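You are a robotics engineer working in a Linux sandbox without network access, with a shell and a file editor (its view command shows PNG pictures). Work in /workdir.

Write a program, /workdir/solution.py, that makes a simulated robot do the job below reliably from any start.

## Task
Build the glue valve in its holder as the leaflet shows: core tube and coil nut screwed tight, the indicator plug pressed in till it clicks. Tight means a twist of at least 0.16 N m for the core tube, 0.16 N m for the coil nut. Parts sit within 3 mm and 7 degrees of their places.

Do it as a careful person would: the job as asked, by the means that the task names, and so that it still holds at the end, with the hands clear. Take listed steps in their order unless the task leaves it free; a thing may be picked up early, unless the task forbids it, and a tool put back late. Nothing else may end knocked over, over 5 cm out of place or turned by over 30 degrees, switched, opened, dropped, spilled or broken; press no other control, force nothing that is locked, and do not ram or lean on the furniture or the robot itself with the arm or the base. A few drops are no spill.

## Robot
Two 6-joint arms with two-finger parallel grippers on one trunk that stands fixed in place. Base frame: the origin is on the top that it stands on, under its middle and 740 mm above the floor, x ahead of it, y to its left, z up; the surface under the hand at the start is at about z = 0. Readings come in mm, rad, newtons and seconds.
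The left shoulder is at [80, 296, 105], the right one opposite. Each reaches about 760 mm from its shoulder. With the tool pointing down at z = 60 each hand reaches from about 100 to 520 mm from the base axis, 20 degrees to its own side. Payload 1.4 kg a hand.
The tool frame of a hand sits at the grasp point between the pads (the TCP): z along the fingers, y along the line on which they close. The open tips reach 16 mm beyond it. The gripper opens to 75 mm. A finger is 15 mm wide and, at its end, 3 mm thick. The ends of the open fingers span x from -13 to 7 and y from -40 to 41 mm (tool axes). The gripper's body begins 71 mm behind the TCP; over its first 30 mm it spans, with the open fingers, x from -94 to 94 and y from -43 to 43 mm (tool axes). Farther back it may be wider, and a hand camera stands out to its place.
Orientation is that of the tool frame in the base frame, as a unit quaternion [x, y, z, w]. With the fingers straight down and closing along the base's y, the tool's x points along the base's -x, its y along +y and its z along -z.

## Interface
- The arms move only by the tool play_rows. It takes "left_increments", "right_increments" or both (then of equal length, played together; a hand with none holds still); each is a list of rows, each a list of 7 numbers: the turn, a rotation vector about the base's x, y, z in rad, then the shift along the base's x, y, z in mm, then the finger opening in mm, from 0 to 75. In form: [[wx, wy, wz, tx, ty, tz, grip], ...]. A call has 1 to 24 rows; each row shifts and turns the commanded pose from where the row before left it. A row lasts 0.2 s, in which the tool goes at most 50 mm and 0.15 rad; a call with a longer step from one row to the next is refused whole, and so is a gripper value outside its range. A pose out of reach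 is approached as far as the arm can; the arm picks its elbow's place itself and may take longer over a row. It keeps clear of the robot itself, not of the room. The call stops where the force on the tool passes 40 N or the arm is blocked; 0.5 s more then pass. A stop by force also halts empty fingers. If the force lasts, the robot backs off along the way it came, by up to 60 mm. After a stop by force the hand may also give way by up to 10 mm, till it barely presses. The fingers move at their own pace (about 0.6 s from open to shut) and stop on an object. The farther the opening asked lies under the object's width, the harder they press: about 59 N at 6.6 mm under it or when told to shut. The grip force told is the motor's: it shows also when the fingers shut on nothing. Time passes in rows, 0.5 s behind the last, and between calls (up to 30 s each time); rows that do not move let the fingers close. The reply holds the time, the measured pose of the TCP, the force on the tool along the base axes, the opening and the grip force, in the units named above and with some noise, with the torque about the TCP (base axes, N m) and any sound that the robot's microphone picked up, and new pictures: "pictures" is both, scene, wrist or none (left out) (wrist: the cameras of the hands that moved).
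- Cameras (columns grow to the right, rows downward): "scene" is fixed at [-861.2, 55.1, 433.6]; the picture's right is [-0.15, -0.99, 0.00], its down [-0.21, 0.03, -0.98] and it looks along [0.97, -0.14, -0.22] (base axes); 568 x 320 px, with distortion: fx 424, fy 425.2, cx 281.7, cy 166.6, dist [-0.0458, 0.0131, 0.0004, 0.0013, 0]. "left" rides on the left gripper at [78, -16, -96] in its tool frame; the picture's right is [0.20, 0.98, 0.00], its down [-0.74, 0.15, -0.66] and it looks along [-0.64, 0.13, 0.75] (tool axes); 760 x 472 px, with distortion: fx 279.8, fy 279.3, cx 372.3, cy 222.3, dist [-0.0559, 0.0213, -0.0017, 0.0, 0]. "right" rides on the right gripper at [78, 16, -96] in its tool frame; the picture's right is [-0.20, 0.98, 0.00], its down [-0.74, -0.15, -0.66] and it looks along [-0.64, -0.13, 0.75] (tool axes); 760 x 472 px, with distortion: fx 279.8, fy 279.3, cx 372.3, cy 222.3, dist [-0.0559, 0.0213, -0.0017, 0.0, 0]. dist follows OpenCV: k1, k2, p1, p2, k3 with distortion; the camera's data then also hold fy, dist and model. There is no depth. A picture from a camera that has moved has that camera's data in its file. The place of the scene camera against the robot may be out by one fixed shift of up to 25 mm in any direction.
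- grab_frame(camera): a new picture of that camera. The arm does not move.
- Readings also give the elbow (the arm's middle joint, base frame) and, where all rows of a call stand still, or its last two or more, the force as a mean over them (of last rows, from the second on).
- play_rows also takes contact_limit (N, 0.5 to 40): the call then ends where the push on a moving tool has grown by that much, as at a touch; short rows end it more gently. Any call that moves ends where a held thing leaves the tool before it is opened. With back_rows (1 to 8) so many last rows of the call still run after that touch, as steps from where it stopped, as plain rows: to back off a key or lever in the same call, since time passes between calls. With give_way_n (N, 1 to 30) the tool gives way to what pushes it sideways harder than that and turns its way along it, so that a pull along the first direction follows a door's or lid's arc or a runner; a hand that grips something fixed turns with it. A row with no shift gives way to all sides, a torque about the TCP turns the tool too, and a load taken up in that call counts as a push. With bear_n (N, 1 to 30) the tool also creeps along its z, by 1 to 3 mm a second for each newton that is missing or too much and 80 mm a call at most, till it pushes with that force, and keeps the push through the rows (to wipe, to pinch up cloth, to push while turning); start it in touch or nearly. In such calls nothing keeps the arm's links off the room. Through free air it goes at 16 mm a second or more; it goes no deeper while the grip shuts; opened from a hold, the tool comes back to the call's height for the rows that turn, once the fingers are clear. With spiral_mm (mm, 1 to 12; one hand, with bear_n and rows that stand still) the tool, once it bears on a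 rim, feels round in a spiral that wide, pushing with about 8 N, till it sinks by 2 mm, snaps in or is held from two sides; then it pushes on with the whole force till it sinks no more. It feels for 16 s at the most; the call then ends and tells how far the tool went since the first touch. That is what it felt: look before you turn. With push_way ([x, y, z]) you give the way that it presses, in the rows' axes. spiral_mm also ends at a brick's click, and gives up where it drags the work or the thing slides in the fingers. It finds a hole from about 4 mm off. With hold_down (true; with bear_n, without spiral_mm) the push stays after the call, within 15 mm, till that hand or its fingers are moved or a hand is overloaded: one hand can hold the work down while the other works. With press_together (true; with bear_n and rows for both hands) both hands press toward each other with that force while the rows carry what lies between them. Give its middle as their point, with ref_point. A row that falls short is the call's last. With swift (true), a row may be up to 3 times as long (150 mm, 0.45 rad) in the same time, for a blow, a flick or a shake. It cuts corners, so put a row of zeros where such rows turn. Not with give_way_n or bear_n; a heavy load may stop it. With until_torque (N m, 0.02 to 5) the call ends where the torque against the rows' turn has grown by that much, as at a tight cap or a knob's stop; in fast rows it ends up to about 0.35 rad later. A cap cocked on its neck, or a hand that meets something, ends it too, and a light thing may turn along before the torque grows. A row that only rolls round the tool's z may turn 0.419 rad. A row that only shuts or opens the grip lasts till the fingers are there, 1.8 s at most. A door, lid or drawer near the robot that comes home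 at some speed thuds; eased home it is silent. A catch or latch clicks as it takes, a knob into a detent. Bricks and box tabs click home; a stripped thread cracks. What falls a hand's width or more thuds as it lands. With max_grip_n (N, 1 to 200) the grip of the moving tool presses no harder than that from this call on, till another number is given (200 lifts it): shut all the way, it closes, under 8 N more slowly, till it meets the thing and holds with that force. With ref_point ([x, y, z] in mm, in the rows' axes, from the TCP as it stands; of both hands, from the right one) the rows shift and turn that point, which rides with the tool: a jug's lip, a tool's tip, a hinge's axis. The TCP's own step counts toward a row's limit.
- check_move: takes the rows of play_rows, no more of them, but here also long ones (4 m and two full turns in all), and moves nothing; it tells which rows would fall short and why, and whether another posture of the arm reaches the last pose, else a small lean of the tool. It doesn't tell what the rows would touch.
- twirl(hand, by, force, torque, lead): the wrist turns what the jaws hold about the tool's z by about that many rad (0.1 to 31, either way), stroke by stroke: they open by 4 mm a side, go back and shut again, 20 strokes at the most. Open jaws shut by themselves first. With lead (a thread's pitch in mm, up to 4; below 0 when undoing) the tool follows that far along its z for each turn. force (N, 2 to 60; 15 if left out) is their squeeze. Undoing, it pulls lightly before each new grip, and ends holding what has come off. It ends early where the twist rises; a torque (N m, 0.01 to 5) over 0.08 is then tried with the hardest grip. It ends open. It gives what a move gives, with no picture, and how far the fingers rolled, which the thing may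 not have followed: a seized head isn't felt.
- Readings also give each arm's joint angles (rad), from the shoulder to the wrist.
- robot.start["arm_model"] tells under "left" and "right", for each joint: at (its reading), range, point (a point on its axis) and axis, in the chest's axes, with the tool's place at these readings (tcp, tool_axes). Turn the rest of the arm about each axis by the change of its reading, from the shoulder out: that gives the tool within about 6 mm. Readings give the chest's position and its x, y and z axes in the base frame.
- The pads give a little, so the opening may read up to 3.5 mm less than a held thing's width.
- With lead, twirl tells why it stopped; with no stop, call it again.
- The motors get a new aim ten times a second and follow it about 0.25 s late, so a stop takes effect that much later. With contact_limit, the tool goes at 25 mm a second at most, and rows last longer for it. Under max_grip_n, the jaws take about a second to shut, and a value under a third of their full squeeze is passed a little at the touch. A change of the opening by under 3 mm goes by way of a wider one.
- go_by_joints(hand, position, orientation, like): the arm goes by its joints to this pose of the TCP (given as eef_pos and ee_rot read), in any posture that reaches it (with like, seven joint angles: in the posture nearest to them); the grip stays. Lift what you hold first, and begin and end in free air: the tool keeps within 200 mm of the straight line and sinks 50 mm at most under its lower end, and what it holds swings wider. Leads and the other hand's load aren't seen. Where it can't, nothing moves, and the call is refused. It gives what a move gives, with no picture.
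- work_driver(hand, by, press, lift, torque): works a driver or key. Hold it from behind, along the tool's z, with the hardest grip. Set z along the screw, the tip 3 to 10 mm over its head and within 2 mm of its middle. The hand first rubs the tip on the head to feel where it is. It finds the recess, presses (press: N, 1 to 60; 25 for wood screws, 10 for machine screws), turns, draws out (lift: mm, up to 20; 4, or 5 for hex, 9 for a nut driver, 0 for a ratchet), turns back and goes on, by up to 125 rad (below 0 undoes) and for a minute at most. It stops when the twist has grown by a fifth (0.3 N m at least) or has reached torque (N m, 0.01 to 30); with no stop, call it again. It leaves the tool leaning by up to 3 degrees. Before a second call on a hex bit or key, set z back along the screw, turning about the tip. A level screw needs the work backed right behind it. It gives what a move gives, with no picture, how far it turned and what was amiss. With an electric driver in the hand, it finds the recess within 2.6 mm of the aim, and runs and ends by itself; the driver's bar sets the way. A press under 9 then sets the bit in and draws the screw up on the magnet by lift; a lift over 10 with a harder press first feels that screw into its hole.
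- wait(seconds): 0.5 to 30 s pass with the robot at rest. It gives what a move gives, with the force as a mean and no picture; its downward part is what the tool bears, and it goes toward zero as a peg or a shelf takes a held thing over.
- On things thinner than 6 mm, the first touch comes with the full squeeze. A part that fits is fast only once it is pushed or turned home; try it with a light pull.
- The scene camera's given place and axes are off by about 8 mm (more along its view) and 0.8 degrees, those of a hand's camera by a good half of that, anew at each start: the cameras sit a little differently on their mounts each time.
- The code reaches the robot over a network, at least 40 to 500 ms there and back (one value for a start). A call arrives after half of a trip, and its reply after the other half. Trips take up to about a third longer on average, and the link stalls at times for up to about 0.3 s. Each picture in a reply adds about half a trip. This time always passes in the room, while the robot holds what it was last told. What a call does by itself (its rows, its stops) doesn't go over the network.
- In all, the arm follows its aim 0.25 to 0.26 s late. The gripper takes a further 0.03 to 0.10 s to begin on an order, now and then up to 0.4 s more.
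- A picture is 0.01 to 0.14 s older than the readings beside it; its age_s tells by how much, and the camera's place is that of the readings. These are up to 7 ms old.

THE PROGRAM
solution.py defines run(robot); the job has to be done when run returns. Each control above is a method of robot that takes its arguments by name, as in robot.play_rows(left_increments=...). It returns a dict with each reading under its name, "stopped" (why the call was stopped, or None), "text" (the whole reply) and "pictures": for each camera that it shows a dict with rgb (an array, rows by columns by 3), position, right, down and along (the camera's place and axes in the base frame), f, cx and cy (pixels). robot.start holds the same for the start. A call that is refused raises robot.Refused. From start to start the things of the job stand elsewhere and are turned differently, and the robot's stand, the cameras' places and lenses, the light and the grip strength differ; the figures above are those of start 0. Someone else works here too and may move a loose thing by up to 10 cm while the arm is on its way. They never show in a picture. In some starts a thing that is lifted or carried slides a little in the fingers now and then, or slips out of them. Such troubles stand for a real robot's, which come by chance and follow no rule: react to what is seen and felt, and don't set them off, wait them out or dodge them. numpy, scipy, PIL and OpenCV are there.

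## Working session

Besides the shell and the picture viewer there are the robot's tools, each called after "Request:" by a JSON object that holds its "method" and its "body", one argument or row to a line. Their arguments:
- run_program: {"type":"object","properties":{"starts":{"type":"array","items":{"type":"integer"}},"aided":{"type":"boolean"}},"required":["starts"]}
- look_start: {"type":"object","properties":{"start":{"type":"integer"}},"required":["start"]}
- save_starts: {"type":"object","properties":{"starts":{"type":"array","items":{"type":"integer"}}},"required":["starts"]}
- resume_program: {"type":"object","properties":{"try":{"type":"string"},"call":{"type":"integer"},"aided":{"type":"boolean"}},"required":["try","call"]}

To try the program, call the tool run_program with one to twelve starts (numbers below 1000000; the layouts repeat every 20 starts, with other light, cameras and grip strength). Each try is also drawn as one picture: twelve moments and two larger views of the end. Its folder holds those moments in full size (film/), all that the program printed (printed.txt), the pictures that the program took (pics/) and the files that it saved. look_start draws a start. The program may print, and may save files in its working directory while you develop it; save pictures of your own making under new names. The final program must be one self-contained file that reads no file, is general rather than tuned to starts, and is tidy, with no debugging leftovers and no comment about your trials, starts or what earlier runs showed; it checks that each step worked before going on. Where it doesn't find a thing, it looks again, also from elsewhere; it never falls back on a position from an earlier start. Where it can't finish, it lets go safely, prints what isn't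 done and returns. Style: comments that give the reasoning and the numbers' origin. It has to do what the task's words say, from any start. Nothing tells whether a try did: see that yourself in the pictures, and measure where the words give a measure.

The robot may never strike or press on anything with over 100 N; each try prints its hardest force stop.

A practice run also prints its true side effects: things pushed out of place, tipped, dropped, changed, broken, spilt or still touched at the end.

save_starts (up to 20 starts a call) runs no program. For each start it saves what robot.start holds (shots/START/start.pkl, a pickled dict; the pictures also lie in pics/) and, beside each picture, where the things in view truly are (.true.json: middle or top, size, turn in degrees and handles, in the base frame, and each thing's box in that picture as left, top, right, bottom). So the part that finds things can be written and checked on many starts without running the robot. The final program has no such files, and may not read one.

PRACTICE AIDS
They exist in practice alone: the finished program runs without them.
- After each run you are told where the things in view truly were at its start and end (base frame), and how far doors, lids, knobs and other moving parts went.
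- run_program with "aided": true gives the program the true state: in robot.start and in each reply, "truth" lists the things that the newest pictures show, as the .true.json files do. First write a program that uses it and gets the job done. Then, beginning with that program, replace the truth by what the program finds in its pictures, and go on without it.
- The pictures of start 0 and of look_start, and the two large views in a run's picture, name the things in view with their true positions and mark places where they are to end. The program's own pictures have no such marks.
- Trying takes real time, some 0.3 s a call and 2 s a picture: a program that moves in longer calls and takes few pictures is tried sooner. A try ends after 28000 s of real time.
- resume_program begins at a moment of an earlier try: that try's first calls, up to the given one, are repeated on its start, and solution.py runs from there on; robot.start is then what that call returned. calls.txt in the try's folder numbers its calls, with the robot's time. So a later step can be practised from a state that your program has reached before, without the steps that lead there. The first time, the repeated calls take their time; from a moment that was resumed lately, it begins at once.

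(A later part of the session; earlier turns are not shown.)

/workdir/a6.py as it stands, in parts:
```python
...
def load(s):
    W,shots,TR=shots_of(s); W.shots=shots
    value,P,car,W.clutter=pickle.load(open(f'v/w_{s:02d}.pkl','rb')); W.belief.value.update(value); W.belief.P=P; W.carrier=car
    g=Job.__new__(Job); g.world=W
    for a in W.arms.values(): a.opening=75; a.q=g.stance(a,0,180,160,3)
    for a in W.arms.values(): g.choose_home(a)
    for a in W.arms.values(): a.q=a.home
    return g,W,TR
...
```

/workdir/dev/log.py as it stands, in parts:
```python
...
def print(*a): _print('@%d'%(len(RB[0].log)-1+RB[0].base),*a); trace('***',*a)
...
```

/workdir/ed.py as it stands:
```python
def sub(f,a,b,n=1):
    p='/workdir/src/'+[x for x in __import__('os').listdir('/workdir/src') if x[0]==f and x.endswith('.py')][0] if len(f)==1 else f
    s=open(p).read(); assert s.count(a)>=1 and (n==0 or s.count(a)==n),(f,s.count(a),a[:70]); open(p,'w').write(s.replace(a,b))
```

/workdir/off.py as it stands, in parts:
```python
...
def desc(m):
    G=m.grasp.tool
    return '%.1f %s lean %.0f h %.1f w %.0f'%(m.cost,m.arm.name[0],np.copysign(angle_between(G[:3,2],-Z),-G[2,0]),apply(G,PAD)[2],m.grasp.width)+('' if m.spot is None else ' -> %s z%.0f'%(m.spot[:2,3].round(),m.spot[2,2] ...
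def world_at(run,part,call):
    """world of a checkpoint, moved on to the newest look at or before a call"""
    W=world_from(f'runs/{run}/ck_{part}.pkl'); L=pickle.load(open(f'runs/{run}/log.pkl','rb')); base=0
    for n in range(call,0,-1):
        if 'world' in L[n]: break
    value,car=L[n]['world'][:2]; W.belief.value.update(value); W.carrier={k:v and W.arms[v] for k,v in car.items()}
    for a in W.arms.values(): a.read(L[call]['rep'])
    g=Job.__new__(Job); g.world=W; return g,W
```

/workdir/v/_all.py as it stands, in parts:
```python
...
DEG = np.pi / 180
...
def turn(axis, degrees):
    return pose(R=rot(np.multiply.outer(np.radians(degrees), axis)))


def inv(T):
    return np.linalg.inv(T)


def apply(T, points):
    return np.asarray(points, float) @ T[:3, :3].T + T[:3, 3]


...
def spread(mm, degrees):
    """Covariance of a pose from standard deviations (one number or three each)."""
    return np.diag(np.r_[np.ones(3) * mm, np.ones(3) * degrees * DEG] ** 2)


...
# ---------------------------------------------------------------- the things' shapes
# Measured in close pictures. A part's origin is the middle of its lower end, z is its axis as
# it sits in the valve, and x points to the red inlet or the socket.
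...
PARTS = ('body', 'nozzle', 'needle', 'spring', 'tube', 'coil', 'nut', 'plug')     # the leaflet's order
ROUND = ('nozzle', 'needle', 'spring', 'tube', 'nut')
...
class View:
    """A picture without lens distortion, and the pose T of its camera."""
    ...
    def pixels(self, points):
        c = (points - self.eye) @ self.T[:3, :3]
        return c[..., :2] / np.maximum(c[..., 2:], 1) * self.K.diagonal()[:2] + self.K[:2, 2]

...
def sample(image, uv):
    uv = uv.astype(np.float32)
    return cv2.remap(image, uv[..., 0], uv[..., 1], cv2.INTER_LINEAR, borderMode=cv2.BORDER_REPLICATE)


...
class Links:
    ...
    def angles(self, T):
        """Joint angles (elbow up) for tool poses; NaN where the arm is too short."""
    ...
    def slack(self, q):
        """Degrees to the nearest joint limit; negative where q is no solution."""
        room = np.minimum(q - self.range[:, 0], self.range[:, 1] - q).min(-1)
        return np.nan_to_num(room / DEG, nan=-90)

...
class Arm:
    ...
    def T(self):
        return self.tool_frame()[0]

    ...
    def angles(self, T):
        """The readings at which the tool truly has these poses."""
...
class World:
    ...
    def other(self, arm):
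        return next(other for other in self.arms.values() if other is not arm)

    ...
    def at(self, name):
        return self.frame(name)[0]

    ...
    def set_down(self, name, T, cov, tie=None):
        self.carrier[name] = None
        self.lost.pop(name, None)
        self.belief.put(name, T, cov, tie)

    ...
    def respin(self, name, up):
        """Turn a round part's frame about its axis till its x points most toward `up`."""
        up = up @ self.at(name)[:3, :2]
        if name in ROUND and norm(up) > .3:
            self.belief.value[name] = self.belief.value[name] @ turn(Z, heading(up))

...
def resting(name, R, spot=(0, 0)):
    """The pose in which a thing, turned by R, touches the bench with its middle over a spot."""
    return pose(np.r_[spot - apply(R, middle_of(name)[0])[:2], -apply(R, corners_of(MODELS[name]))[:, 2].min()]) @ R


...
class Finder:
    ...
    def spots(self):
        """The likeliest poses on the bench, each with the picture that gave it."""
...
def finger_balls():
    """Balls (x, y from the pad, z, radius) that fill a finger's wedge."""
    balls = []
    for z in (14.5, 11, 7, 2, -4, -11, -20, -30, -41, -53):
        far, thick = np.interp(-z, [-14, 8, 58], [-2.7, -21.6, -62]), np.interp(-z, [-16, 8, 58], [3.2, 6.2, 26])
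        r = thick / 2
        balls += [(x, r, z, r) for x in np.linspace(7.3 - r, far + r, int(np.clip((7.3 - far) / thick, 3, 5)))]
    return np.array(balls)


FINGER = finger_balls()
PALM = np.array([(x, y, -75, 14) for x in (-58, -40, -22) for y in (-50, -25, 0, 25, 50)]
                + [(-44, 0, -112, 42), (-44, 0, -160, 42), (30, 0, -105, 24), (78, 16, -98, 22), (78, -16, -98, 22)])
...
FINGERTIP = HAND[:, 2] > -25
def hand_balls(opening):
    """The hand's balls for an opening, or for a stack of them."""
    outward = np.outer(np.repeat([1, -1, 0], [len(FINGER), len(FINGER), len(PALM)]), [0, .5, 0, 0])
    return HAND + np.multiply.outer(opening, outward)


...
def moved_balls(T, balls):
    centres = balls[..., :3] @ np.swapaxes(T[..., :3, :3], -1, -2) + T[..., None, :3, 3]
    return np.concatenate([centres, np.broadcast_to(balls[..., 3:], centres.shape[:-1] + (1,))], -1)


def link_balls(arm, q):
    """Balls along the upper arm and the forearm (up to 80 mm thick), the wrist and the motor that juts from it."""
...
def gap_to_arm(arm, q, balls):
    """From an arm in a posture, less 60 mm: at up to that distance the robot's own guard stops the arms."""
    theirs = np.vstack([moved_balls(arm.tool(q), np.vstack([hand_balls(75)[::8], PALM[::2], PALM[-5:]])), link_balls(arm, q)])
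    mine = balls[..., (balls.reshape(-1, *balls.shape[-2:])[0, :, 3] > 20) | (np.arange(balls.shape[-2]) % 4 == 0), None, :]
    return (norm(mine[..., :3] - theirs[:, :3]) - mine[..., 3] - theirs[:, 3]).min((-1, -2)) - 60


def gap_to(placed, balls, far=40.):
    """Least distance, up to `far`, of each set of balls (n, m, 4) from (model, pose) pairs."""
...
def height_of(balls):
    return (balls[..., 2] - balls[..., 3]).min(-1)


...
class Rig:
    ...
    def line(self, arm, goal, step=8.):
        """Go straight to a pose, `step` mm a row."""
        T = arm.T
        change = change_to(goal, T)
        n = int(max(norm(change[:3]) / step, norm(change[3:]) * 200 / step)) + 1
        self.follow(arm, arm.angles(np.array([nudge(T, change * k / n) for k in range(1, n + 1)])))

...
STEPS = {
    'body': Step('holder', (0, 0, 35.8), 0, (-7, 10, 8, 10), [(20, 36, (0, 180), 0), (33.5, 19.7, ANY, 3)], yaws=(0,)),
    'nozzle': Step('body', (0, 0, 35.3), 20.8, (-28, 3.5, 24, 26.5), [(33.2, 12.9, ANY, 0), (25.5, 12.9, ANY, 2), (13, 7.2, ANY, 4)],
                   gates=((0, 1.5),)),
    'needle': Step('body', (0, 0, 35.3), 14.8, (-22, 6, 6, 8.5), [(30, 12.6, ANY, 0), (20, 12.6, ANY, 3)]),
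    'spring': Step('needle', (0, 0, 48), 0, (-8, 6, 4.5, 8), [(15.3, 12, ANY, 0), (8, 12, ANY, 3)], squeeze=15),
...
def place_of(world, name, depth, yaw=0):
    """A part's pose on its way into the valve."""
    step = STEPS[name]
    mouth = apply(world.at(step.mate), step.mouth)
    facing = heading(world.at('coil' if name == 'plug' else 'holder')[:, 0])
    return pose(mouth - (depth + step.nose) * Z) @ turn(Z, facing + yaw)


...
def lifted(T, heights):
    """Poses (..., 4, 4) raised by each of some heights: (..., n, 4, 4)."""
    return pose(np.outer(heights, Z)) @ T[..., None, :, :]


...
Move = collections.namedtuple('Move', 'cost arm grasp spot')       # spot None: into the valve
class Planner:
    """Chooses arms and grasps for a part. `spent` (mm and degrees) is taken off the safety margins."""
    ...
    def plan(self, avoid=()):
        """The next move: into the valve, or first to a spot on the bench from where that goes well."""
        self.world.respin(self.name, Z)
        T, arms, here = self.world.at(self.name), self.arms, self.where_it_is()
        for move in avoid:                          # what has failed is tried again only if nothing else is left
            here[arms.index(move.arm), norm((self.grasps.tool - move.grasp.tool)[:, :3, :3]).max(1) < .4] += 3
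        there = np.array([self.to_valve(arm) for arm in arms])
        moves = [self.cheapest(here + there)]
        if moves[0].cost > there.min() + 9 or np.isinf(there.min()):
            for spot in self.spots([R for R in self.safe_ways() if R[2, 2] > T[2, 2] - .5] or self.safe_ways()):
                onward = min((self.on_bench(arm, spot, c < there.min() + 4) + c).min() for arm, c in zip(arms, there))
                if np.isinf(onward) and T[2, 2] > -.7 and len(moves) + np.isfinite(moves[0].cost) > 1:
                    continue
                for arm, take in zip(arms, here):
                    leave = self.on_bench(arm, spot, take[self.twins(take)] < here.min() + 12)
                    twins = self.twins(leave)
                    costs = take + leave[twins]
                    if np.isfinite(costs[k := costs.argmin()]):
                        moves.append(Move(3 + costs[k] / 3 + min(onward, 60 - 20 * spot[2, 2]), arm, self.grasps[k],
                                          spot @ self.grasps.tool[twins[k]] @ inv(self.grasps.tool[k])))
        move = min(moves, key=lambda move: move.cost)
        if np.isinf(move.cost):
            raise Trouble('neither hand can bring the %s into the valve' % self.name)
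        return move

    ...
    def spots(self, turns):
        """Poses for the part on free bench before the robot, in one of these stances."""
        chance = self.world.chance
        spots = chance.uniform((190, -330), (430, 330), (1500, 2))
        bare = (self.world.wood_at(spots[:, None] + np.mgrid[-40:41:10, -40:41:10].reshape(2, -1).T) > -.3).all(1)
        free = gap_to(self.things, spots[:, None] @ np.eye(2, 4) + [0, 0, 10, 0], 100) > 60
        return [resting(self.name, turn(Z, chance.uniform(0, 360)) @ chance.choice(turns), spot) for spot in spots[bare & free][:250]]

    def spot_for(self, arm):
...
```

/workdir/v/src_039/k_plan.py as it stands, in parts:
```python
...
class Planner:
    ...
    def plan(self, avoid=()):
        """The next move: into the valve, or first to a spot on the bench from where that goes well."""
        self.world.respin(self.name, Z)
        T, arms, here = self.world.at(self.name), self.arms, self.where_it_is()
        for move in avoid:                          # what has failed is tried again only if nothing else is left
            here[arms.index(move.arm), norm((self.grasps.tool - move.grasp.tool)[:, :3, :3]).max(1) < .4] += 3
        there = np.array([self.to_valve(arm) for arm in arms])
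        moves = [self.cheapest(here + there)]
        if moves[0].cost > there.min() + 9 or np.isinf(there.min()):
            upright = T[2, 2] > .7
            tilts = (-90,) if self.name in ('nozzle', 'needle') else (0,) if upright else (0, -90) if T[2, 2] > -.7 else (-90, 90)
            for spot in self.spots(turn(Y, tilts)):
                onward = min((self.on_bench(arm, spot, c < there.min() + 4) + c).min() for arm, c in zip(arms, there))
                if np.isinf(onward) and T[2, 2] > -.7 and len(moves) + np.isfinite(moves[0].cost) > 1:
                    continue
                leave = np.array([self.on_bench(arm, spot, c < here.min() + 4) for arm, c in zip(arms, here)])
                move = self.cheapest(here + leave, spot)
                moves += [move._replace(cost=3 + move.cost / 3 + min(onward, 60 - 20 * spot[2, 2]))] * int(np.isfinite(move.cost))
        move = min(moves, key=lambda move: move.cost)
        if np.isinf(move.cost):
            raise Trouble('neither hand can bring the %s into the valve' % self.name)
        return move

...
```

View /workdir/v/a.png

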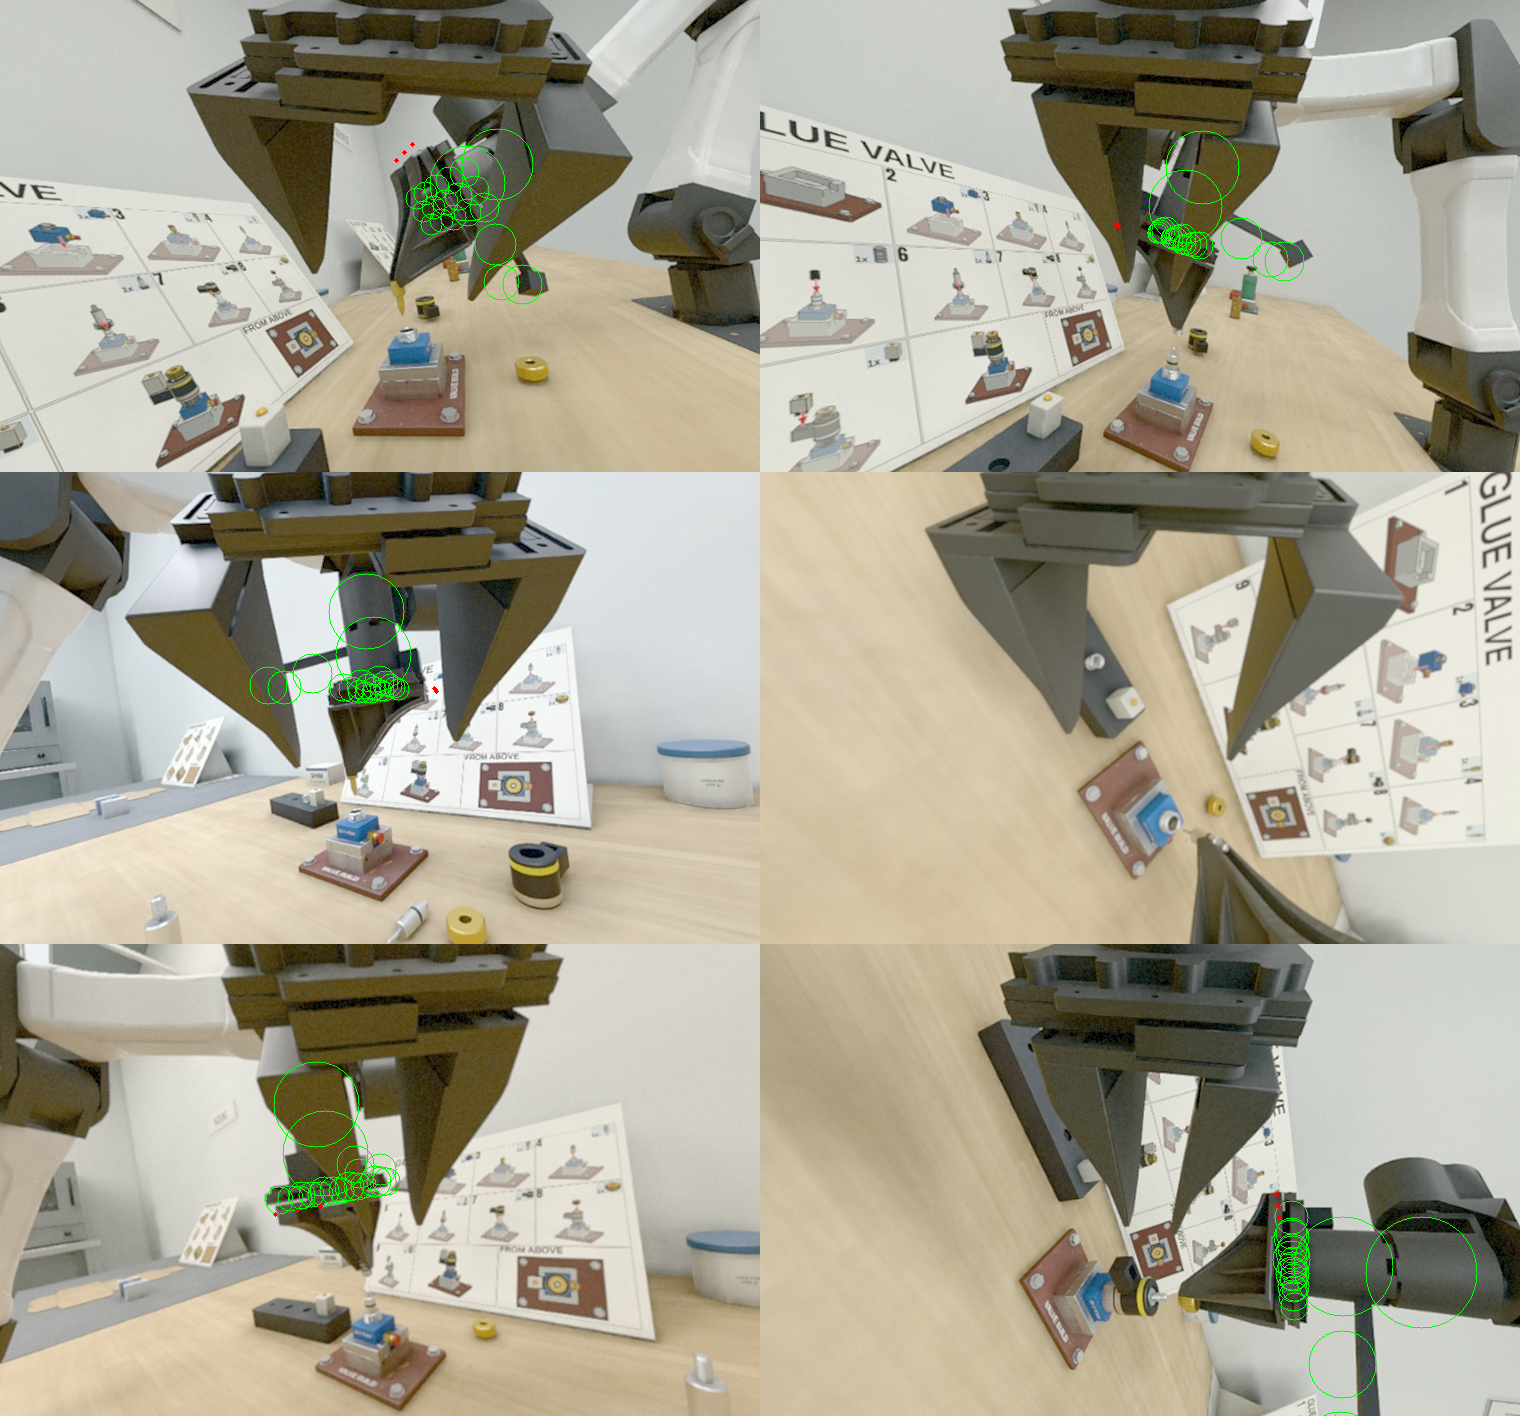

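```bash
cd /workdir; cat > a22.py <<'E'
from off import *
ims=[]
for a in sys.argv[1:]:
    run,part,call=a.split(':'); call=int(call)
    g,W=world_at(run,part,call); L=pickle.load(open(f'runs/{run}/log.pkl','rb')); (h,p),=L[call]['rep']['pictures'].items(); p=dict(p); p['rgb']=cv2.imdecode(p['rgb'],1)
    v=View(p,L[call]['world'][2]); o=W.other(W.arms[h]); s=np.sign(apply(inv(o.T),v.eye)[1]); k=5
    zz,xx=np.mgrid[-140:30:1/k,-120:30:1/k]; P=np.stack([xx,0*xx+s*(o.opening/2+4),zz],-1)
    im=sample(v.rgb,v.pixels(P@o.T[:3,:3].T+o.T[:3,3])); im=np.ascontiguousarray((255*(im[:,:,::-1]/255.)**.5).astype(np.uint8))
    for x in range(-120,30,20): cv2.line(im,((x+120)*k,0),((x+120)*k,12),(0,0,255)); cv2.putText(im,str(x),((x+120)*k,25),0,.45,(0,0,255))
    for z in range(-140,30,20): cv2.line(im,(0,(z+140)*k),(12,(z+140)*k),(0,0,255)); cv2.putText(im,str(z),(14,(z+140)*k+4),0,.45,(0,0,255))
    for b in np.vstack([FINGER,PALM]): cv2.circle(im,(int((b[0]+120)*k),int((b[2]+140)*k)),int(b[3]*k),(0,255,0),1)
    ims.append(im)
cv2.imwrite('v/a.png',np.hstack(ims))
E
python3 a22.py 039_start42:nozzle:138 039_start41:nozzle:247
```

```text
(no output)
```

View /workdir/v/a.png

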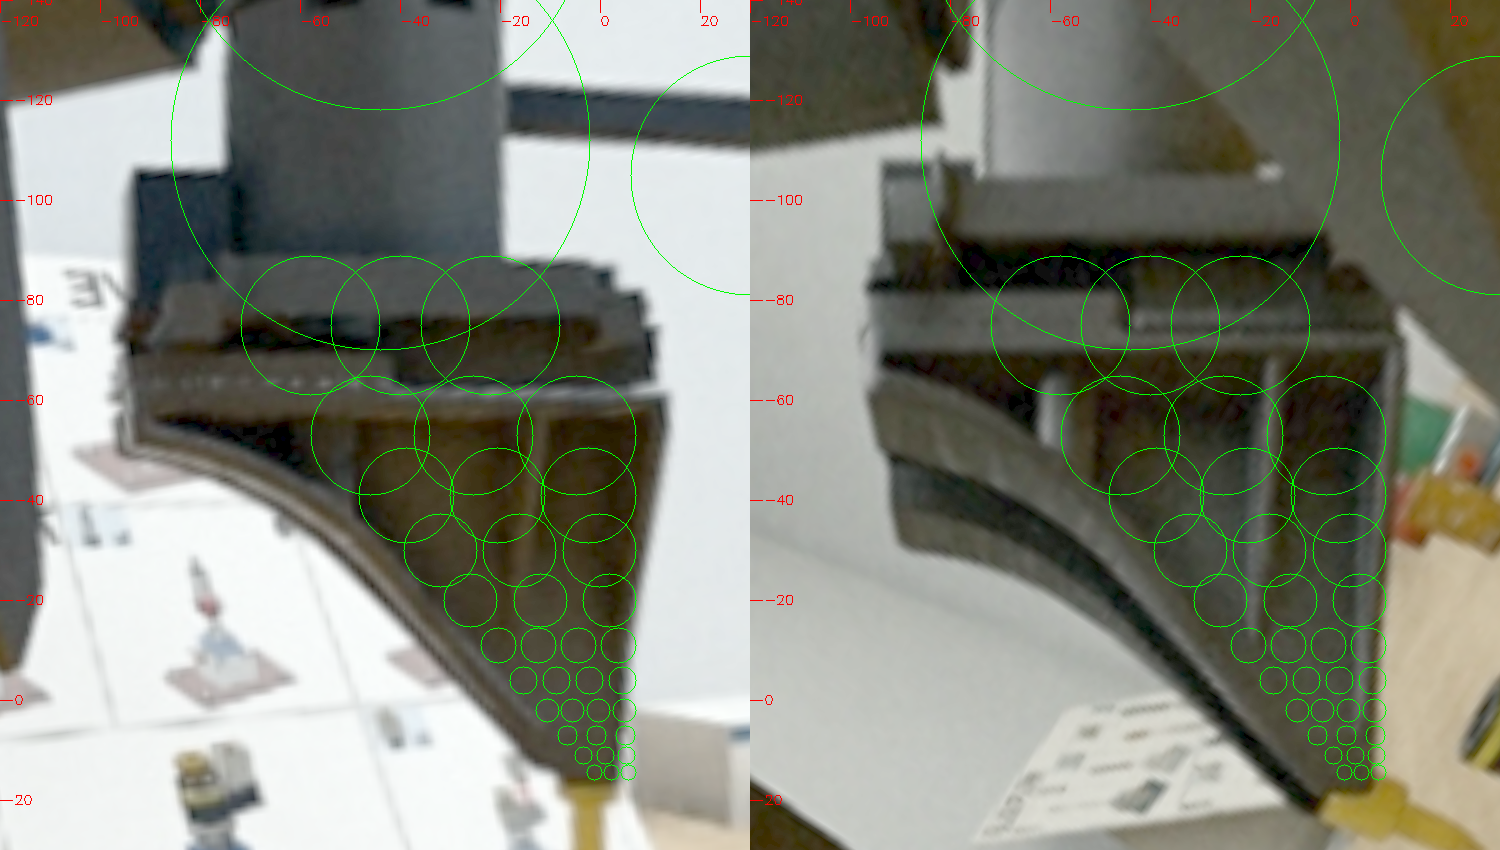

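```bash
cd /workdir; cat a6.py; (time python3 a6.py $(seq 0 19)) > v/plan_old.txt 2>&1; cat v/plan_old.txt | cut -c1-330
```

```text
from off import *
from multiprocessing import Pool
def load(s):
    W,shots,TR=shots_of(s); W.shots=shots
    value,P,car,W.clutter=pickle.load(open(f'v/w_{s:02d}.pkl','rb')); W.belief.value.update(value); W.belief.P=P; W.carrier=car
    g=Job.__new__(Job); g.world=W
    for a in W.arms.values(): a.opening=75; a.q=g.stance(a,0,180,160,3)
    for a in W.arms.values(): g.choose_home(a)
    for a in W.arms.values(): a.q=a.home
    return g,W,TR
def one(s):
    cv2.setNumThreads(1); g,W,TR=load(s); out=f'{s}: homes '+str([round(a.home[0]/DEG) for a in W.arms.values()])
    for n in PARTS:
        if n not in W.carrier: W.set_down(n,truth_pose(TR[n]) if n in TR else resting(n,ways_to_rest(n)[0],(300,0)),spread(1,1))
    for n in PARTS:
        t0=time.time(); out+=f'\n   {n}:'
        try:
            for k in range(3):
                m=Planner(W,n).plan(); out+=' | '+desc(m)
                if m.spot is None: break
                W.set_down(n,m.spot,spread(1,1))
            W.set_down(n,place_of(W,n,STEPS[n].seat,(STEPS[n].yaws or (0,))[0]),spread(1,1))
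            if n in THREADED: a,tl=Planner(W,n).strokes(*THREADED[n][:2]); out+=f' strokes {a.name} {len(tl)*6}'
            if n=='coil': p=Planner(W,n); out+=' straighten '+desc(p.cheapest(p.where_it_is()))
        except Trouble as e: out+=f' TROUBLE {e}'; W.set_down(n,place_of(W,n,STEPS[n].seat,(STEPS[n].yaws or (0,))[0]),spread(1,1))
        out+=f' ({time.time()-t0:.0f}s)'
    print(out,flush=True)
if __name__=='__main__': Pool(2).map(one,[int(a) for a in sys.argv[1:]] or range(20),1)
0: homes [-61, -2]
   body: | 4.9 r lean 0 h 20.0 w 36 (0s)
   nozzle: | 4.6 r lean 8 h 33.2 w 13 (4s)
   needle: | 14.2 r lean 90 h 30.0 w 13 -> [ 324. -249.] z0 | 9.2 r lean -60 h 31.8 w 13 (6s)
   spring: | 4.9 r lean 8 h 15.3 w 12 (3s)
   tube: | 4.9 r lean -15 h 28.0 w 18 strokes right 240 (1s)
   coil: | 10.8 r lean 38 h 20.0 w 36 straighten 1.4 r lean 15 h 20.0 w 36 (1s)
   nut: | 4.9 r lean 15 h 11.0 w 26 strokes right 168 (2s)
   plug: | 4.8 r lean -15 h 22.0 w 18 (0s)
1: homes [-59, 60]
   body: | 14.0 r lean 0 h 33.5 w 20 (10s)
   nozzle: | 5.1 r lean 0 h 33.2 w 13 (4s)
   needle: | 12.4 l lean -60 h 31.8 w 13 (4s)
   spring: | 6.1 r lean 15 h 15.3 w 12 (3s)
   tube: | 3.7 r lean 8 h 28.0 w 18 strokes right 246 (1s)
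   coil: | 4.7 r lean -7 h 20.0 w 36 straighten 1.4 r lean 8 h 20.0 w 36 (1s)
   nut: | 3.7 r lean 8 h 11.0 w 26 strokes right 234 (1s)
   plug: | 6.2 r lean 15 h 22.0 w 18 (0s)
2: homes [-59, 60]
   body: | 13.9 l lean 0 h 33.5 w 20 (7s)
   nozzle: | 4.4 l lean 8 h 33.2 w 13 (2s)
   needle: | 13.0 r lean 90 h 30.0 w 13 -> [ 225. -125.] z0 | 8.2 l lean -52 h 32.1 w 13 (8s)
   spring: | 4.9 l lean 8 h 15.3 w 12 (1s)
   tube: | 3.9 l lean -15 h 28.0 w 18 strokes left 240 (1s)
   coil: | 9.9 r lean 38 h 20.0 w 36 straighten 1.2 l lean 15 h 20.0 w 36 (1s)
   nut: | 4.0 l lean 8 h 11.0 w 26 strokes left 210 (2s)
   plug: | 4.8 l lean -15 h 22.0 w 18 (0s)
3: homes [-60, 60]
   body: | 3.5 r lean 0 h 20.0 w 36 (1s)
   nozzle: | 4.9 l lean 8 h 33.2 w 13 (2s)
   needle: | 13.6 l lean -97 h 29.7 w 13 -> [255.  86.] z0 | 8.6 l lean -52 h 32.1 w 13 (9s)
   spring: | 5.3 l lean 15 h 15.3 w 12 (2s)
   tube: | 4.4 r lean 15 h 28.0 w 18 strokes right 240 (1s)
   coil: | 5.2 r lean 15 h 20.0 w 36 straighten 1.2 r lean 15 h 20.0 w 36 (1s)
   nut: | 4.1 r lean -15 h 11.0 w 26 strokes right 162 (2s)
   plug: | 5.0 l lean 15 h 22.0 w 18 (0s)
5: homes [-60, 60]
   body: | 3.6 l lean 0 h 20.0 w 36 (0s)
   nozzle: | 4.9 l lean -7 h 33.2 w 13 (4s)
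   needle: | 14.0 r lean 90 h 30.0 w 13 -> [ 219. -196.] z0 | 9.4 l lean -52 h 32.1 w 13 (10s)
   spring: | 4.6 l lean -15 h 15.3 w 12 (3s)
   tube: | 4.1 l lean -15 h 28.0 w 18 strokes left 240 (1s)
   coil: | 4.9 r lean 15 h 20.0 w 36 straighten 1.1 l lean 15 h 20.0 w 36 (1s)
   nut: | 4.0 r lean -15 h 11.0 w 26 strokes left 186 (3s)
   plug: | 4.9 l lean 8 h 22.0 w 18 (0s)
6: homes [-60, -1]
   body: | 4.8 r lean 0 h 20.0 w 36 (1s)
   nozzle: | 5.4 r lean 8 h 33.2 w 13 (3s)
   needle: TROUBLE neither hand can take the needle where it is (0s)
   spring: | 5.7 r lean 8 h 15.3 w 12 (3s)
   tube: | 3.9 r lean -15 h 28.0 w 18 strokes right 240 (1s)
   coil: | 4.8 r lean -7 h 20.0 w 36 straighten 1.3 r lean 8 h 20.0 w 36 (1s)
   nut: | 4.5 r lean -7 h 11.0 w 26 strokes right 234 (3s)
   plug: | 5.1 r lean -15 h 22.0 w 18 (0s)
7: homes [-62, 58]
   body: | 7.5 l lean 0 h 20.0 w 36 -> [226. 208.] z1 | 3.7 l lean 0 h 20.0 w 36 (15s)
   nozzle: | 4.3 l lean 8 h 33.2 w 13 (3s)
   needle: | 13.8 r lean 90 h 30.0 w 13 -> [ 220. -135.] z0 | 8.7 l lean -52 h 32.1 w 13 (11s)
   spring: | 4.7 l lean 8 h 15.3 w 12 (2s)
   tube: | 4.0 l lean -15 h 28.0 w 18 strokes left 240 (1s)
   coil: | 9.4 l lean 30 h 20.0 w 36 straighten 1.1 l lean 15 h 20.0 w 36 (1s)
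   nut: | 5.1 l lean 15 h 11.0 w 26 strokes left 198 (3s)
   plug: | 4.7 l lean 8 h 22.0 w 18 (0s)
8: homes [-61, 60]
   body: | 3.8 l lean -7 h 20.0 w 36 (0s)
   nozzle: | 4.0 l lean 0 h 33.2 w 13 (3s)
   needle: | 9.9 l lean -60 h 31.8 w 13 (3s)
   spring: | 4.4 l lean 0 h 15.3 w 12 (3s)
   tube: | 3.7 l lean 8 h 28.0 w 18 strokes left 240 (1s)
   coil: | 5.4 l lean 15 h 20.0 w 36 straighten 1.2 l lean 8 h 20.0 w 36 (1s)
   nut: | 3.5 l lean 8 h 11.0 w 26 strokes left 246 (3s)
   plug: | 4.6 l lean 8 h 22.0 w 18 (0s)
9: homes [-60, 58]
   body: | 18.4 l lean 23 h 20.0 w 36 -> [218. -95.] z1 | 14.1 r lean -7 h 33.5 w 20 (13s)
   nozzle: | 4.7 r lean 8 h 33.2 w 13 (4s)
   needle: | 22.9 r lean 90 h 30.0 w 13 -> [187.  70.] z0 | 9.0 r lean -52 h 32.1 w 13 (6s)
   spring: | 6.1 r lean 15 h 15.3 w 12 (2s)
   tube: | 4.2 r lean -22 h 28.0 w 18 strokes right 246 (1s)
   coil: | 4.7 r lean -23 h 20.0 w 36 straighten 1.5 r lean 15 h 20.0 w 36 (1s)
   nut: | 4.4 r lean 15 h 11.0 w 26 strokes right 180 (2s)
   plug: | 7.8 r lean 15 h 22.0 w 18 (0s)
10: homes [-61, 59]
   body: | 14.0 l lean 0 h 33.5 w 20 (12s)
   nozzle: | 14.1 l lean 90 h 33.2 w 13 -> [248.  -5.] z0 | 8.8 r lean -52 h 35.3 w 13 (7s)
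   needle: | 11.8 l lean -68 h 31.3 w 13 (1s)
   spring: | 4.7 l lean 8 h 15.3 w 12 (3s)
   tube: | 4.7 l lean 15 h 28.0 w 18 strokes left 240 (1s)
   coil: | 4.7 r lean -22 h 20.0 w 36 straighten 1.2 l lean 15 h 20.0 w 36 (1s)
   nut: | 3.7 l lean -15 h 11.0 w 26 strokes left 186 (3s)
   plug: | 5.2 l lean 8 h 22.0 w 18 (0s)
11: homes [-60, 59]
   body: | 7.7 l lean 15 h 20.0 w 36 -> [215.  51.] z1 | 3.6 r lean 0 h 20.0 w 36 (6s)
   nozzle: | 3.9 r lean 0 h 33.2 w 13 (3s)
   needle: | 13.8 l lean -90 h 30.0 w 13 -> [318.  37.] z0 | 8.1 r lean -52 h 32.1 w 13 (5s)
   spring: | 6.4 r lean 15 h 15.3 w 12 (1s)
   tube: | 3.8 r lean 8 h 28.0 w 18 strokes right 240 (1s)
   coil: | 5.9 r lean 8 h 20.0 w 36 straighten 1.3 r lean 8 h 20.0 w 36 (1s)
   nut: | 3.7 r lean 8 h 11.0 w 26 strokes right 240 (2s)
   plug: | 7.5 r lean 23 h 22.0 w 18 (0s)
12: homes [-58, 2]
   body: | 3.6 r lean -7 h 20.0 w 36 (0s)
   nozzle: | 4.0 r lean 0 h 33.2 w 13 (3s)
   needle: | 68.3 l lean -135 h 17.5 w 13 -> [222. 256.] z0 | 12.3 l lean 68 h 31.3 w 13 (14s)
   spring: | 5.2 r lean 0 h 15.3 w 12 (5s)
   tube: | 3.9 r lean 8 h 28.0 w 18 strokes right 240 (1s)
   coil: | 5.1 r lean 8 h 20.0 w 36 straighten 1.4 r lean 8 h 20.0 w 36 (1s)
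   nut: | 3.6 r lean -15 h 11.0 w 26 strokes right 240 (3s)
   plug: | 4.8 l lean 15 h 22.0 w 18 (0s)
4: homes [-58, 61]
   body: | 6.0 l lean 15 h 20.0 w 36 (0s)
   nozzle: | 9.1 l lean 23 h 33.2 w 13 (4s)
   needle: | 9.4 l lean -52 h 32.1 w 13 (1s)
   spring: | 6.9 l lean -15 h 15.3 w 12 (2s)
   tube: | 4.1 r lean 8 h 28.0 w 18 strokes right 246 (1s)
   coil: | 3.9 r lean -22 h 20.0 w 36 straighten 1.3 r lean 15 h 20.0 w 36 (1s)
   nut: | 16.4 l lean 15 h 11.0 w 26 -> [192. -89.] z1 | 3.7 r lean -15 h 11.0 w 26 strokes right 210 (198s)
   plug: | 6.8 l lean 23 h 22.0 w 18 (0s)
13: homes [-59, 60]
   body: | 4.0 l lean -7 h 20.0 w 36 (0s)
   nozzle: | 4.4 l lean 0 h 33.2 w 13 (3s)
   needle: | 9.5 l lean -52 h 32.1 w 13 (3s)
   spring: | 4.5 l lean -15 h 15.3 w 12 (2s)
   tube: | 5.4 l lean 15 h 28.0 w 18 strokes left 246 (1s)
   coil: | 7.9 r lean 15 h 20.0 w 36 -> [213.  66.] z1 | 4.0 l lean -15 h 20.0 w 36 straighten 1.2 l lean 8 h 20.0 w 36 (17s)
   nut: | 6.6 l lean -22 h 11.0 w 26 strokes left 234 (3s)
   plug: | 4.3 l lean -15 h 22.0 w 18 (0s)
14: homes [-59, 61]
   body: | 9.1 r lean 0 h 20.0 w 36 -> [ 259. -288.] z1 | 5.2 r lean 15 h 20.0 w 36 (9s)
   nozzle: | 7.0 l lean -15 h 33.2 w 13 (2s)
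   needle: | 10.9 l lean -52 h 32.1 w 13 (1s)
   spring: | 6.2 l lean -15 h 15.3 w 12 (2s)
   tube: | 3.9 r lean -15 h 28.0 w 18 strokes right 246 (1s)
   coil: | 5.8 r lean -7 h 20.0 w 36 straighten 1.2 r lean 15 h 20.0 w 36 (2s)
   nut: | 3.8 r lean 8 h 11.0 w 26 strokes right 234 (3s)
   plug: | 5.4 r lean 15 h 22.0 w 18 (0s)
15: homes [-58, 61]
   body: | 5.1 l lean 8 h 20.0 w 36 (0s)
   nozzle: | 5.6 l lean 8 h 33.2 w 13 (2s)
   needle: | 10.8 r lean 68 h 31.3 w 13 (1s)
   spring: | 5.3 l lean -15 h 15.3 w 12 (2s)
   tube: | 4.7 r lean -22 h 28.0 w 18 strokes right 234 (1s)
   coil: | 5.1 l lean -22 h 20.0 w 36 straighten 1.3 l lean 15 h 20.0 w 36 (1s)
   nut: | 5.5 r lean 15 h 11.0 w 26 strokes left 150 (2s)
   plug: | 5.8 l lean 15 h 22.0 w 18 (0s)
16: homes [-59, 60]
   body: | 7.6 r lean 8 h 20.0 w 36 -> [198.  32.] z1 | 3.6 l lean 0 h 20.0 w 36 (12s)
   nozzle: | 4.5 l lean -7 h 33.2 w 13 (2s)
   needle: | 13.9 r lean 98 h 29.7 w 13 -> [205. -86.] z0 | 8.6 l lean -52 h 32.1 w 13 (8s)
   spring: | 4.8 l lean 8 h 15.3 w 12 (4s)
   tube: | 4.5 r lean 15 h 28.0 w 18 strokes left 240 (1s)
   coil: | 5.7 r lean 15 h 20.0 w 36 straighten 1.2 l lean 15 h 20.0 w 36 (2s)
   nut: | 4.1 l lean -15 h 11.0 w 26 strokes left 174 (3s)
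   plug: | 5.0 l lean 8 h 22.0 w 18 (0s)
17: homes [-60, 60]
   body: | 14.3 r lean 0 h 33.5 w 20 (13s)
   nozzle: | 6.0 l lean 15 h 33.2 w 13 (3s)
   needle: | 9.4 r lean -52 h 32.1 w 13 (3s)
   spring: | 4.8 l lean -15 h 15.3 w 12 (2s)
   tube: | 4.0 r lean -15 h 28.0 w 18 strokes right 240 (1s)
   coil: | 4.6 r lean 15 h 20.0 w 36 straighten 1.2 r lean 15 h 20.0 w 36 (1s)
   nut: | 4.5 l lean -23 h 11.0 w 26 strokes right 168 (2s)
   plug: | 5.2 l lean 15 h 22.0 w 18 (0s)
18: homes [-58, 62]
   body: | 4.5 l lean -7 h 20.0 w 36 (0s)
   nozzle: | 4.4 l lean 0 h 33.2 w 13 (3s)
   needle: | 12.5 r lean -60 h 31.8 w 13 (8s)
   spring: | 4.7 l lean 8 h 15.3 w 12 (1s)
   tube: | 3.9 l lean -15 h 28.0 w 18 strokes left 240 (1s)
   coil: | 9.2 r lean 30 h 20.0 w 36 -> [225.   0.] z1 | 4.3 l lean -22 h 20.0 w 36 straighten 1.2 l lean 15 h 20.0 w 36 (15s)
   nut: | 3.7 l lean -15 h 11.0 w 26 strokes left 228 (2s)
   plug: | 4.3 l lean -15 h 22.0 w 18 (0s)
19: homes [-58, 61]
   body: | 4.3 l lean 8 h 20.0 w 36 (0s)
   nozzle: | 5.3 l lean -7 h 33.2 w 13 (3s)
   needle: | 11.4 l lean 68 h 31.3 w 13 (2s)
   spring: | 16.4 l lean 8 h 15.3 w 12 -> [285. 325.] z1 | 3.9 l lean -15 h 15.3 w 12 (114s)
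   tube: | 4.5 l lean -22 h 28.0 w 18 strokes left 228 (1s)
   coil: | 5.3 r lean -22 h 20.0 w 36 straighten 1.4 l lean 15 h 20.0 w 36 (1s)
   nut: | 4.6 l lean -22 h 11.0 w 26 strokes left 144 (1s)
   plug: | 17.6 l lean 15 h 22.0 w 18 -> [250. -62.] z1 | 5.5 l lean 23 h 22.0 w 18 (4s)

real	7m9.108s
user	13m48.871s
sys	0m4.078s
```

```bash
cd /workdir; python3 - <<'E'
from ed import sub
sub('i','''        far, thick = np.interp(-z, [-14, 8, 58], [-2.7, -21.6, -62]), np.interp(-z, [-16, 8, 58], [3.2, 6.2, 26])
''','''        far, thick = np.interp(-z, [-14, 8, 41, 53], [-2.7, -24, -60, -94]), np.interp(-z, [-16, 8, 58], [3.2, 6.2, 26])
''')
sub('i','''int(np.clip((7.3 - far) / thick, 3, 5)))]''','''int(np.clip((7.3 - far) / thick + .5, 3, 5)))]''')
sub('i','''for x in (-58, -40, -22) for y in (-50, -25, 0, 25, 50)]''','''for x in (-82, -44, -6) for y in (-45, -22, 0, 22, 45)]''')
sub('k','''        return [resting(self.name, turn(Z, chance.uniform(0, 360)) @ chance.choice(turns), spot) for spot in spots[bare & free][:250]]
''','''        count = 30 if self.name in ROUND and turns[-1][2, 2] > .9 else 250      # a round part that stands has no turn to choose
        return [resting(self.name, turn(Z, chance.uniform(0, 360)) @ chance.choice(turns), spot) for spot in spots[bare & free][:count]]
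''')
sub('k','''< here.min() + 12)''','''< here.min() + 4)''')
sub('/workdir/a6.py','''        t0=time.time(); out+=f'\\n   {n}:'
''','''        if n[:3] not in os.environ.get('P',n): W.set_down(n,place_of(W,n,STEPS[n].seat,(STEPS[n].yaws or (0,))[0]),spread(1,1)); continue
        t0=time.time(); out+=f'\\n   {n}:'
''')
E
(time P=nee,noz python3 a6.py $(seq 0 19)) > v/plan_new.txt 2>&1; cat v/plan_new.txt | cut -c1-330
```

```text
1: homes [-59, 60]
   nozzle: | 5.1 r lean 0 h 33.2 w 13 (5s)
   needle: | 13.5 l lean -90 h 30.0 w 13 -> [249. 133.] z0 | 8.7 r lean -52 h 32.1 w 13 (6s)
0: homes [-61, -2]
   nozzle: | 4.6 r lean 8 h 33.2 w 13 (5s)
   needle: | 14.8 r lean 98 h 29.7 w 13 -> [ 346. -297.] z0 | 9.5 r lean -60 h 31.8 w 13 (8s)
2: homes [-59, 60]
   nozzle: | 4.4 l lean 8 h 33.2 w 13 (2s)
   needle: | 13.1 r lean 90 h 30.0 w 13 -> [217. -93.] z0 | 8.3 l lean -52 h 32.1 w 13 (9s)
3: homes [-60, 60]
   nozzle: | 4.9 l lean 8 h 33.2 w 13 (4s)
   needle: | 13.9 l lean -97 h 29.7 w 13 -> [255.  86.] z0 | 8.8 l lean -52 h 32.1 w 13 (8s)
4: homes [-58, 61]
   nozzle: | 9.2 l lean 23 h 33.2 w 13 (2s)
   needle: | 9.6 l lean -52 h 32.1 w 13 (2s)
6: homes [-60, -1]
   nozzle: | 5.6 r lean 0 h 33.2 w 13 (4s)
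   needle: TROUBLE neither hand can take the needle where it is (0s)
5: homes [-60, 60]
   nozzle: | 4.8 l lean 8 h 33.2 w 13 (3s)
   needle: | 14.2 r lean 90 h 30.0 w 13 -> [ 219. -196.] z0 | 9.5 l lean -52 h 32.1 w 13 (10s)
8: homes [-61, 60]
   nozzle: | 4.0 l lean 0 h 33.2 w 13 (2s)
   needle: | 10.1 l lean -60 h 31.8 w 13 (3s)
7: homes [-62, 58]
   nozzle: | 4.3 l lean 8 h 33.2 w 13 (2s)
   needle: | 14.1 r lean -90 h 30.0 w 13 -> [270. -95.] z0 | 8.6 l lean -52 h 32.1 w 13 (10s)
9: homes [-60, 58]
   nozzle: | 4.8 r lean 8 h 33.2 w 13 (4s)
   needle: | 16.0 l lean 120 h 28.2 w 13 -> [224. 100.] z0 | 8.1 r lean -52 h 32.1 w 13 (5s)
11: homes [-60, 59]
   nozzle: | 3.9 r lean 0 h 33.2 w 13 (4s)
   needle: | 14.0 l lean -90 h 30.0 w 13 -> [312.  70.] z0 | 8.3 r lean -52 h 32.1 w 13 (5s)
10: homes [-61, 59]
   nozzle: | 14.4 l lean 90 h 33.2 w 13 -> [243. -18.] z0 | 9.2 r lean -52 h 35.3 w 13 (11s)
   needle: | 12.7 l lean -60 h 31.8 w 13 (7s)
12: homes [-58, 2]
   nozzle: | 4.0 r lean 0 h 33.2 w 13 (7s)
   needle: TROUBLE neither hand can take the needle where it is (0s)
13: homes [-59, 60]
   nozzle: | 4.4 l lean 0 h 33.2 w 13 (3s)
   needle: | 9.7 l lean -52 h 32.1 w 13 (4s)
14: homes [-59, 61]
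   nozzle: | 7.0 l lean -15 h 33.2 w 13 (5s)
   needle: | 11.8 l lean -52 h 32.1 w 13 (2s)
15: homes [-58, 61]
   nozzle: | 5.9 l lean 15 h 33.2 w 13 (4s)
   needle: | 13.5 r lean 90 h 30.0 w 13 -> [238. -97.] z0 | 8.8 l lean -52 h 32.1 w 13 (10s)
17: homes [-60, 60]
   nozzle: | 6.2 l lean 15 h 33.2 w 13 (2s)
   needle: | 9.5 r lean -52 h 32.1 w 13 (2s)
16: homes [-59, 60]
   nozzle: | 4.5 l lean -7 h 33.2 w 13 (2s)
   needle: | 14.0 r lean 98 h 29.7 w 13 -> [201. -82.] z0 | 8.7 l lean -52 h 32.1 w 13 (10s)
19: homes [-58, 61]
   nozzle: | 5.3 l lean -7 h 33.2 w 13 (4s)
   needle: | 11.4 l lean 68 h 31.3 w 13 (1s)
18: homes [-58, 62]
   nozzle: | 4.3 l lean 0 h 33.2 w 13 (4s)
   needle: | 13.2 r lean -60 h 31.8 w 13 (5s)

real	1m44.053s
user	3m21.825s
sys	0m1.514s
```

```bash
cd /workdir; for d in runs/03*_start{12,32,52,6,26,46,66,9,49,69}; do [ -f $d/trace.txt ] && { echo == $d; grep -E 'plan needle|needle:|ok needle' $d/trace.txt | head -6| cut -c1-160; }; done; for s in 12 32 52 72 92; do ls shots/$s 2>/dev/null | head -2; done
```

```text
== runs/035_start12
*** plan needle 31.9 left lean -135.0 at [172. 263.   6.] [228. 286.   6.]
*** needle: the fingers closed to 0 mm on the needle
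*** plan needle 21.8 left lean -128.0 at [174. 258.   6.] [202. 329.   6.]
*** needle: the left arm stopped: stopped in row 13 (left hand): the force on the tool passed its limit at 42 N (the readings are from after the stop); the comm
plan needle 14.9 right lean -45.0 at [215. 329.   6.] None
*** needle: the right arm stopped: it fell short of its aim
== runs/036_start32
*** plan needle 21.4 left lean -128.0 at [174. 262.   6.] [213. 228.   6.]
*** needle: the left arm stopped: stopped in row 7 (left hand): the arm was blocked; the commanded pose is now the measured one
*** plan needle 21.9 left lean -128.0 at [174. 259.   6.] [232. 239.   6.]
plan needle 11.8 right lean -60.0 at [231. 239.   6.] None
*** needle: the left arm stopped: stopped in row 6 (left hand): the arm was blocked (forearm on something outside); the commanded pose is now the measured one
plan needle 14.2 right lean -60.0 at [231. 239.   6.] None
== runs/038_start52
*** plan needle 90.2 left lean -135.0 at [173. 264.   6.] [258. 309.   6.]
*** needle: the needle is not seen where it was
*** needle: the needle is not to be found
*** needle: neither hand can take the needle where it is
*** needle: the needle is not to be found
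*** needle: the needle is not to be found
== runs/033_start6
== runs/034_start6
*** plan needle 14.3 right lean 98.0 at [ 430. -154.   10.] [ 327. -288.    6.]
plan needle 9.3 right lean -60.0 at [ 324. -285.    8.] None
*** ok needle 196 38.0 1
== runs/036_start26
*** plan needle 14.3 right lean 98.0 at [ 430. -153.   10.] [ 320. -283.    6.]
*** needle: the needle is not seen where it was
*** plan needle 17.7 right lean -75.0 at [ 472. -169.    2.] [ 390. -291.    6.]
*** needle: the needle is not seen where it was
*** plan needle 16.7 right lean -83.0 at [ 475. -170.    1.] [ 390. -291.    6.]
*** needle: the needle is not seen where it was
== runs/038_start46
*** plan needle 15.0 right lean -90.0 at [ 474. -171.    6.] [ 396. -301.    6.]
*** needle: the needle is not seen where it was
plan needle 10.5 right lean 68.0 at [ 280. -303.    6.] None
*** ok needle 243 38.0 3
== runs/039_start66
== runs/034_start9
*** plan needle 15.1 right lean 105.0 at [423. -95.  11.] [242.  52.   6.]
plan needle 9.0 right lean -60.0 at [241.  51.   8.] None
*** ok needle 221 38.0 2
== runs/038_start49
*** plan needle 15.6 right lean 90.0 at [416. -95.   2.] [ 397. -266.    6.]
plan needle 9.1 right lean -60.0 at [ 395. -265.    7.] None
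*** ok needle 265 38.0 2
== runs/039_start69
*** plan needle 14.6 right lean 98.0 at [424. -90.   8.] [199.  34.   6.]
plan needle 8.8 right lean -60.0 at [198.  31.   8.] None
*** ok needle 287 38.0 1
pics
start.pkl
```

Request:
{"method": "save_starts", "body": {
  "starts": [12,32,52,112,132,152]
}}

```text
shots/12: start.pkl, pics/000_scene.true.json, pics/000_right.true.json, pics/000_left.true.json
shots/32: start.pkl, pics/000_scene.true.json, pics/000_right.true.json, pics/000_left.true.json
shots/52: start.pkl, pics/000_scene.true.json, pics/000_right.true.json, pics/000_left.true.json
shots/112: start.pkl, pics/000_scene.true.json, pics/000_right.true.json, pics/000_left.true.json
shots/132: start.pkl, pics/000_scene.true.json, pics/000_right.true.json, pics/000_left.true.json
shots/152: start.pkl, pics/000_scene.true.json, pics/000_right.true.json, pics/000_left.true.json
```

```bash
cd /workdir; cat > a23.py <<'E'
from a6 import *
g,W,TR=load(12); n='needle'
for p in PARTS[:2]: W.set_down(p,place_of(W,p,STEPS[p].seat,0),spread(1,1))
T=W.at(n); print(T.round(2),TR[n]); print({k:W.at(k)[:3,3].round() for k in W.carrier})
P=Planner(W,n); W.respin(n,Z); T=W.at(n); tools=T@P.grasps.tool; ok=(abs(tools[:,2,1])<.08)&(tools[:,2,2]<-.3)
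for arm in P.arms:
  for k in np.flatnonzero(ok):
    poses=lifted(tools[k][None],(0,14,30))[0]; q=arm.angles(poses)
    if not np.isfinite(q).all(): continue
    G=P.grasps[k]
    if G.poor not in (0,3,25): continue
    balls=moved_balls(poses,hand_balls(G.width+12)); tips,rest=balls[:,FINGERTIP],np.concatenate([balls[:,~FINGERTIP],link_balls(arm,q)[:,3:]],1); o=W.other(arm)
    sl=arm.links.slack(q)
    if sl.min()<-12: continue
    print(desc(Move(G.poor,arm,G,None)),'camera',('down','up')[int(tools[k][2,0]>0)],(q[0]/DEG).round(),'slack',sl.round(),'tips %.0f/%.0f rest %.0f/%.0f arm %.0f'%(gap_to(P.things,tips).min(),height_of(tips).min(),gap_to(P.things,rest).min(),height_of(rest).min(),gap_to_arm(o,o.home,rest[:1])[0]))
E
python3 a23.py; python3 -c "
import cv2
im=cv2.imread('/workdir/shots/12/pics/000_scene.png'); a=cv2.resize(im,None,fx=2,fy=2); b=cv2.imread('/workdir/shots/12/pics/000_left.png'); b=cv2.resize(cv2.rotate(b,cv2.ROTATE_180),(1030,640)); import numpy as np; cv2.imwrite('/workdir/v/a.png',np.hstack([a,b]))"
```

```text
Traceback (most recent call last):
  File "/workdir/a23.py", line 4, in <module>
    T=W.at(n); print(T.round(2),TR[n]); print({k:W.at(k)[:3,3].round() for k in W.carrier})
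  File "/workdir/v/_all.py", line 738, in at
    return self.frame(name)[0]
           ~~~~~~~~~~^^^^^^
  File "/workdir/v/_all.py", line 734, in frame
    arm = self.carrier[name]
          ~~~~~~~~~~~~^^^^^^
KeyError: 'needle'
```

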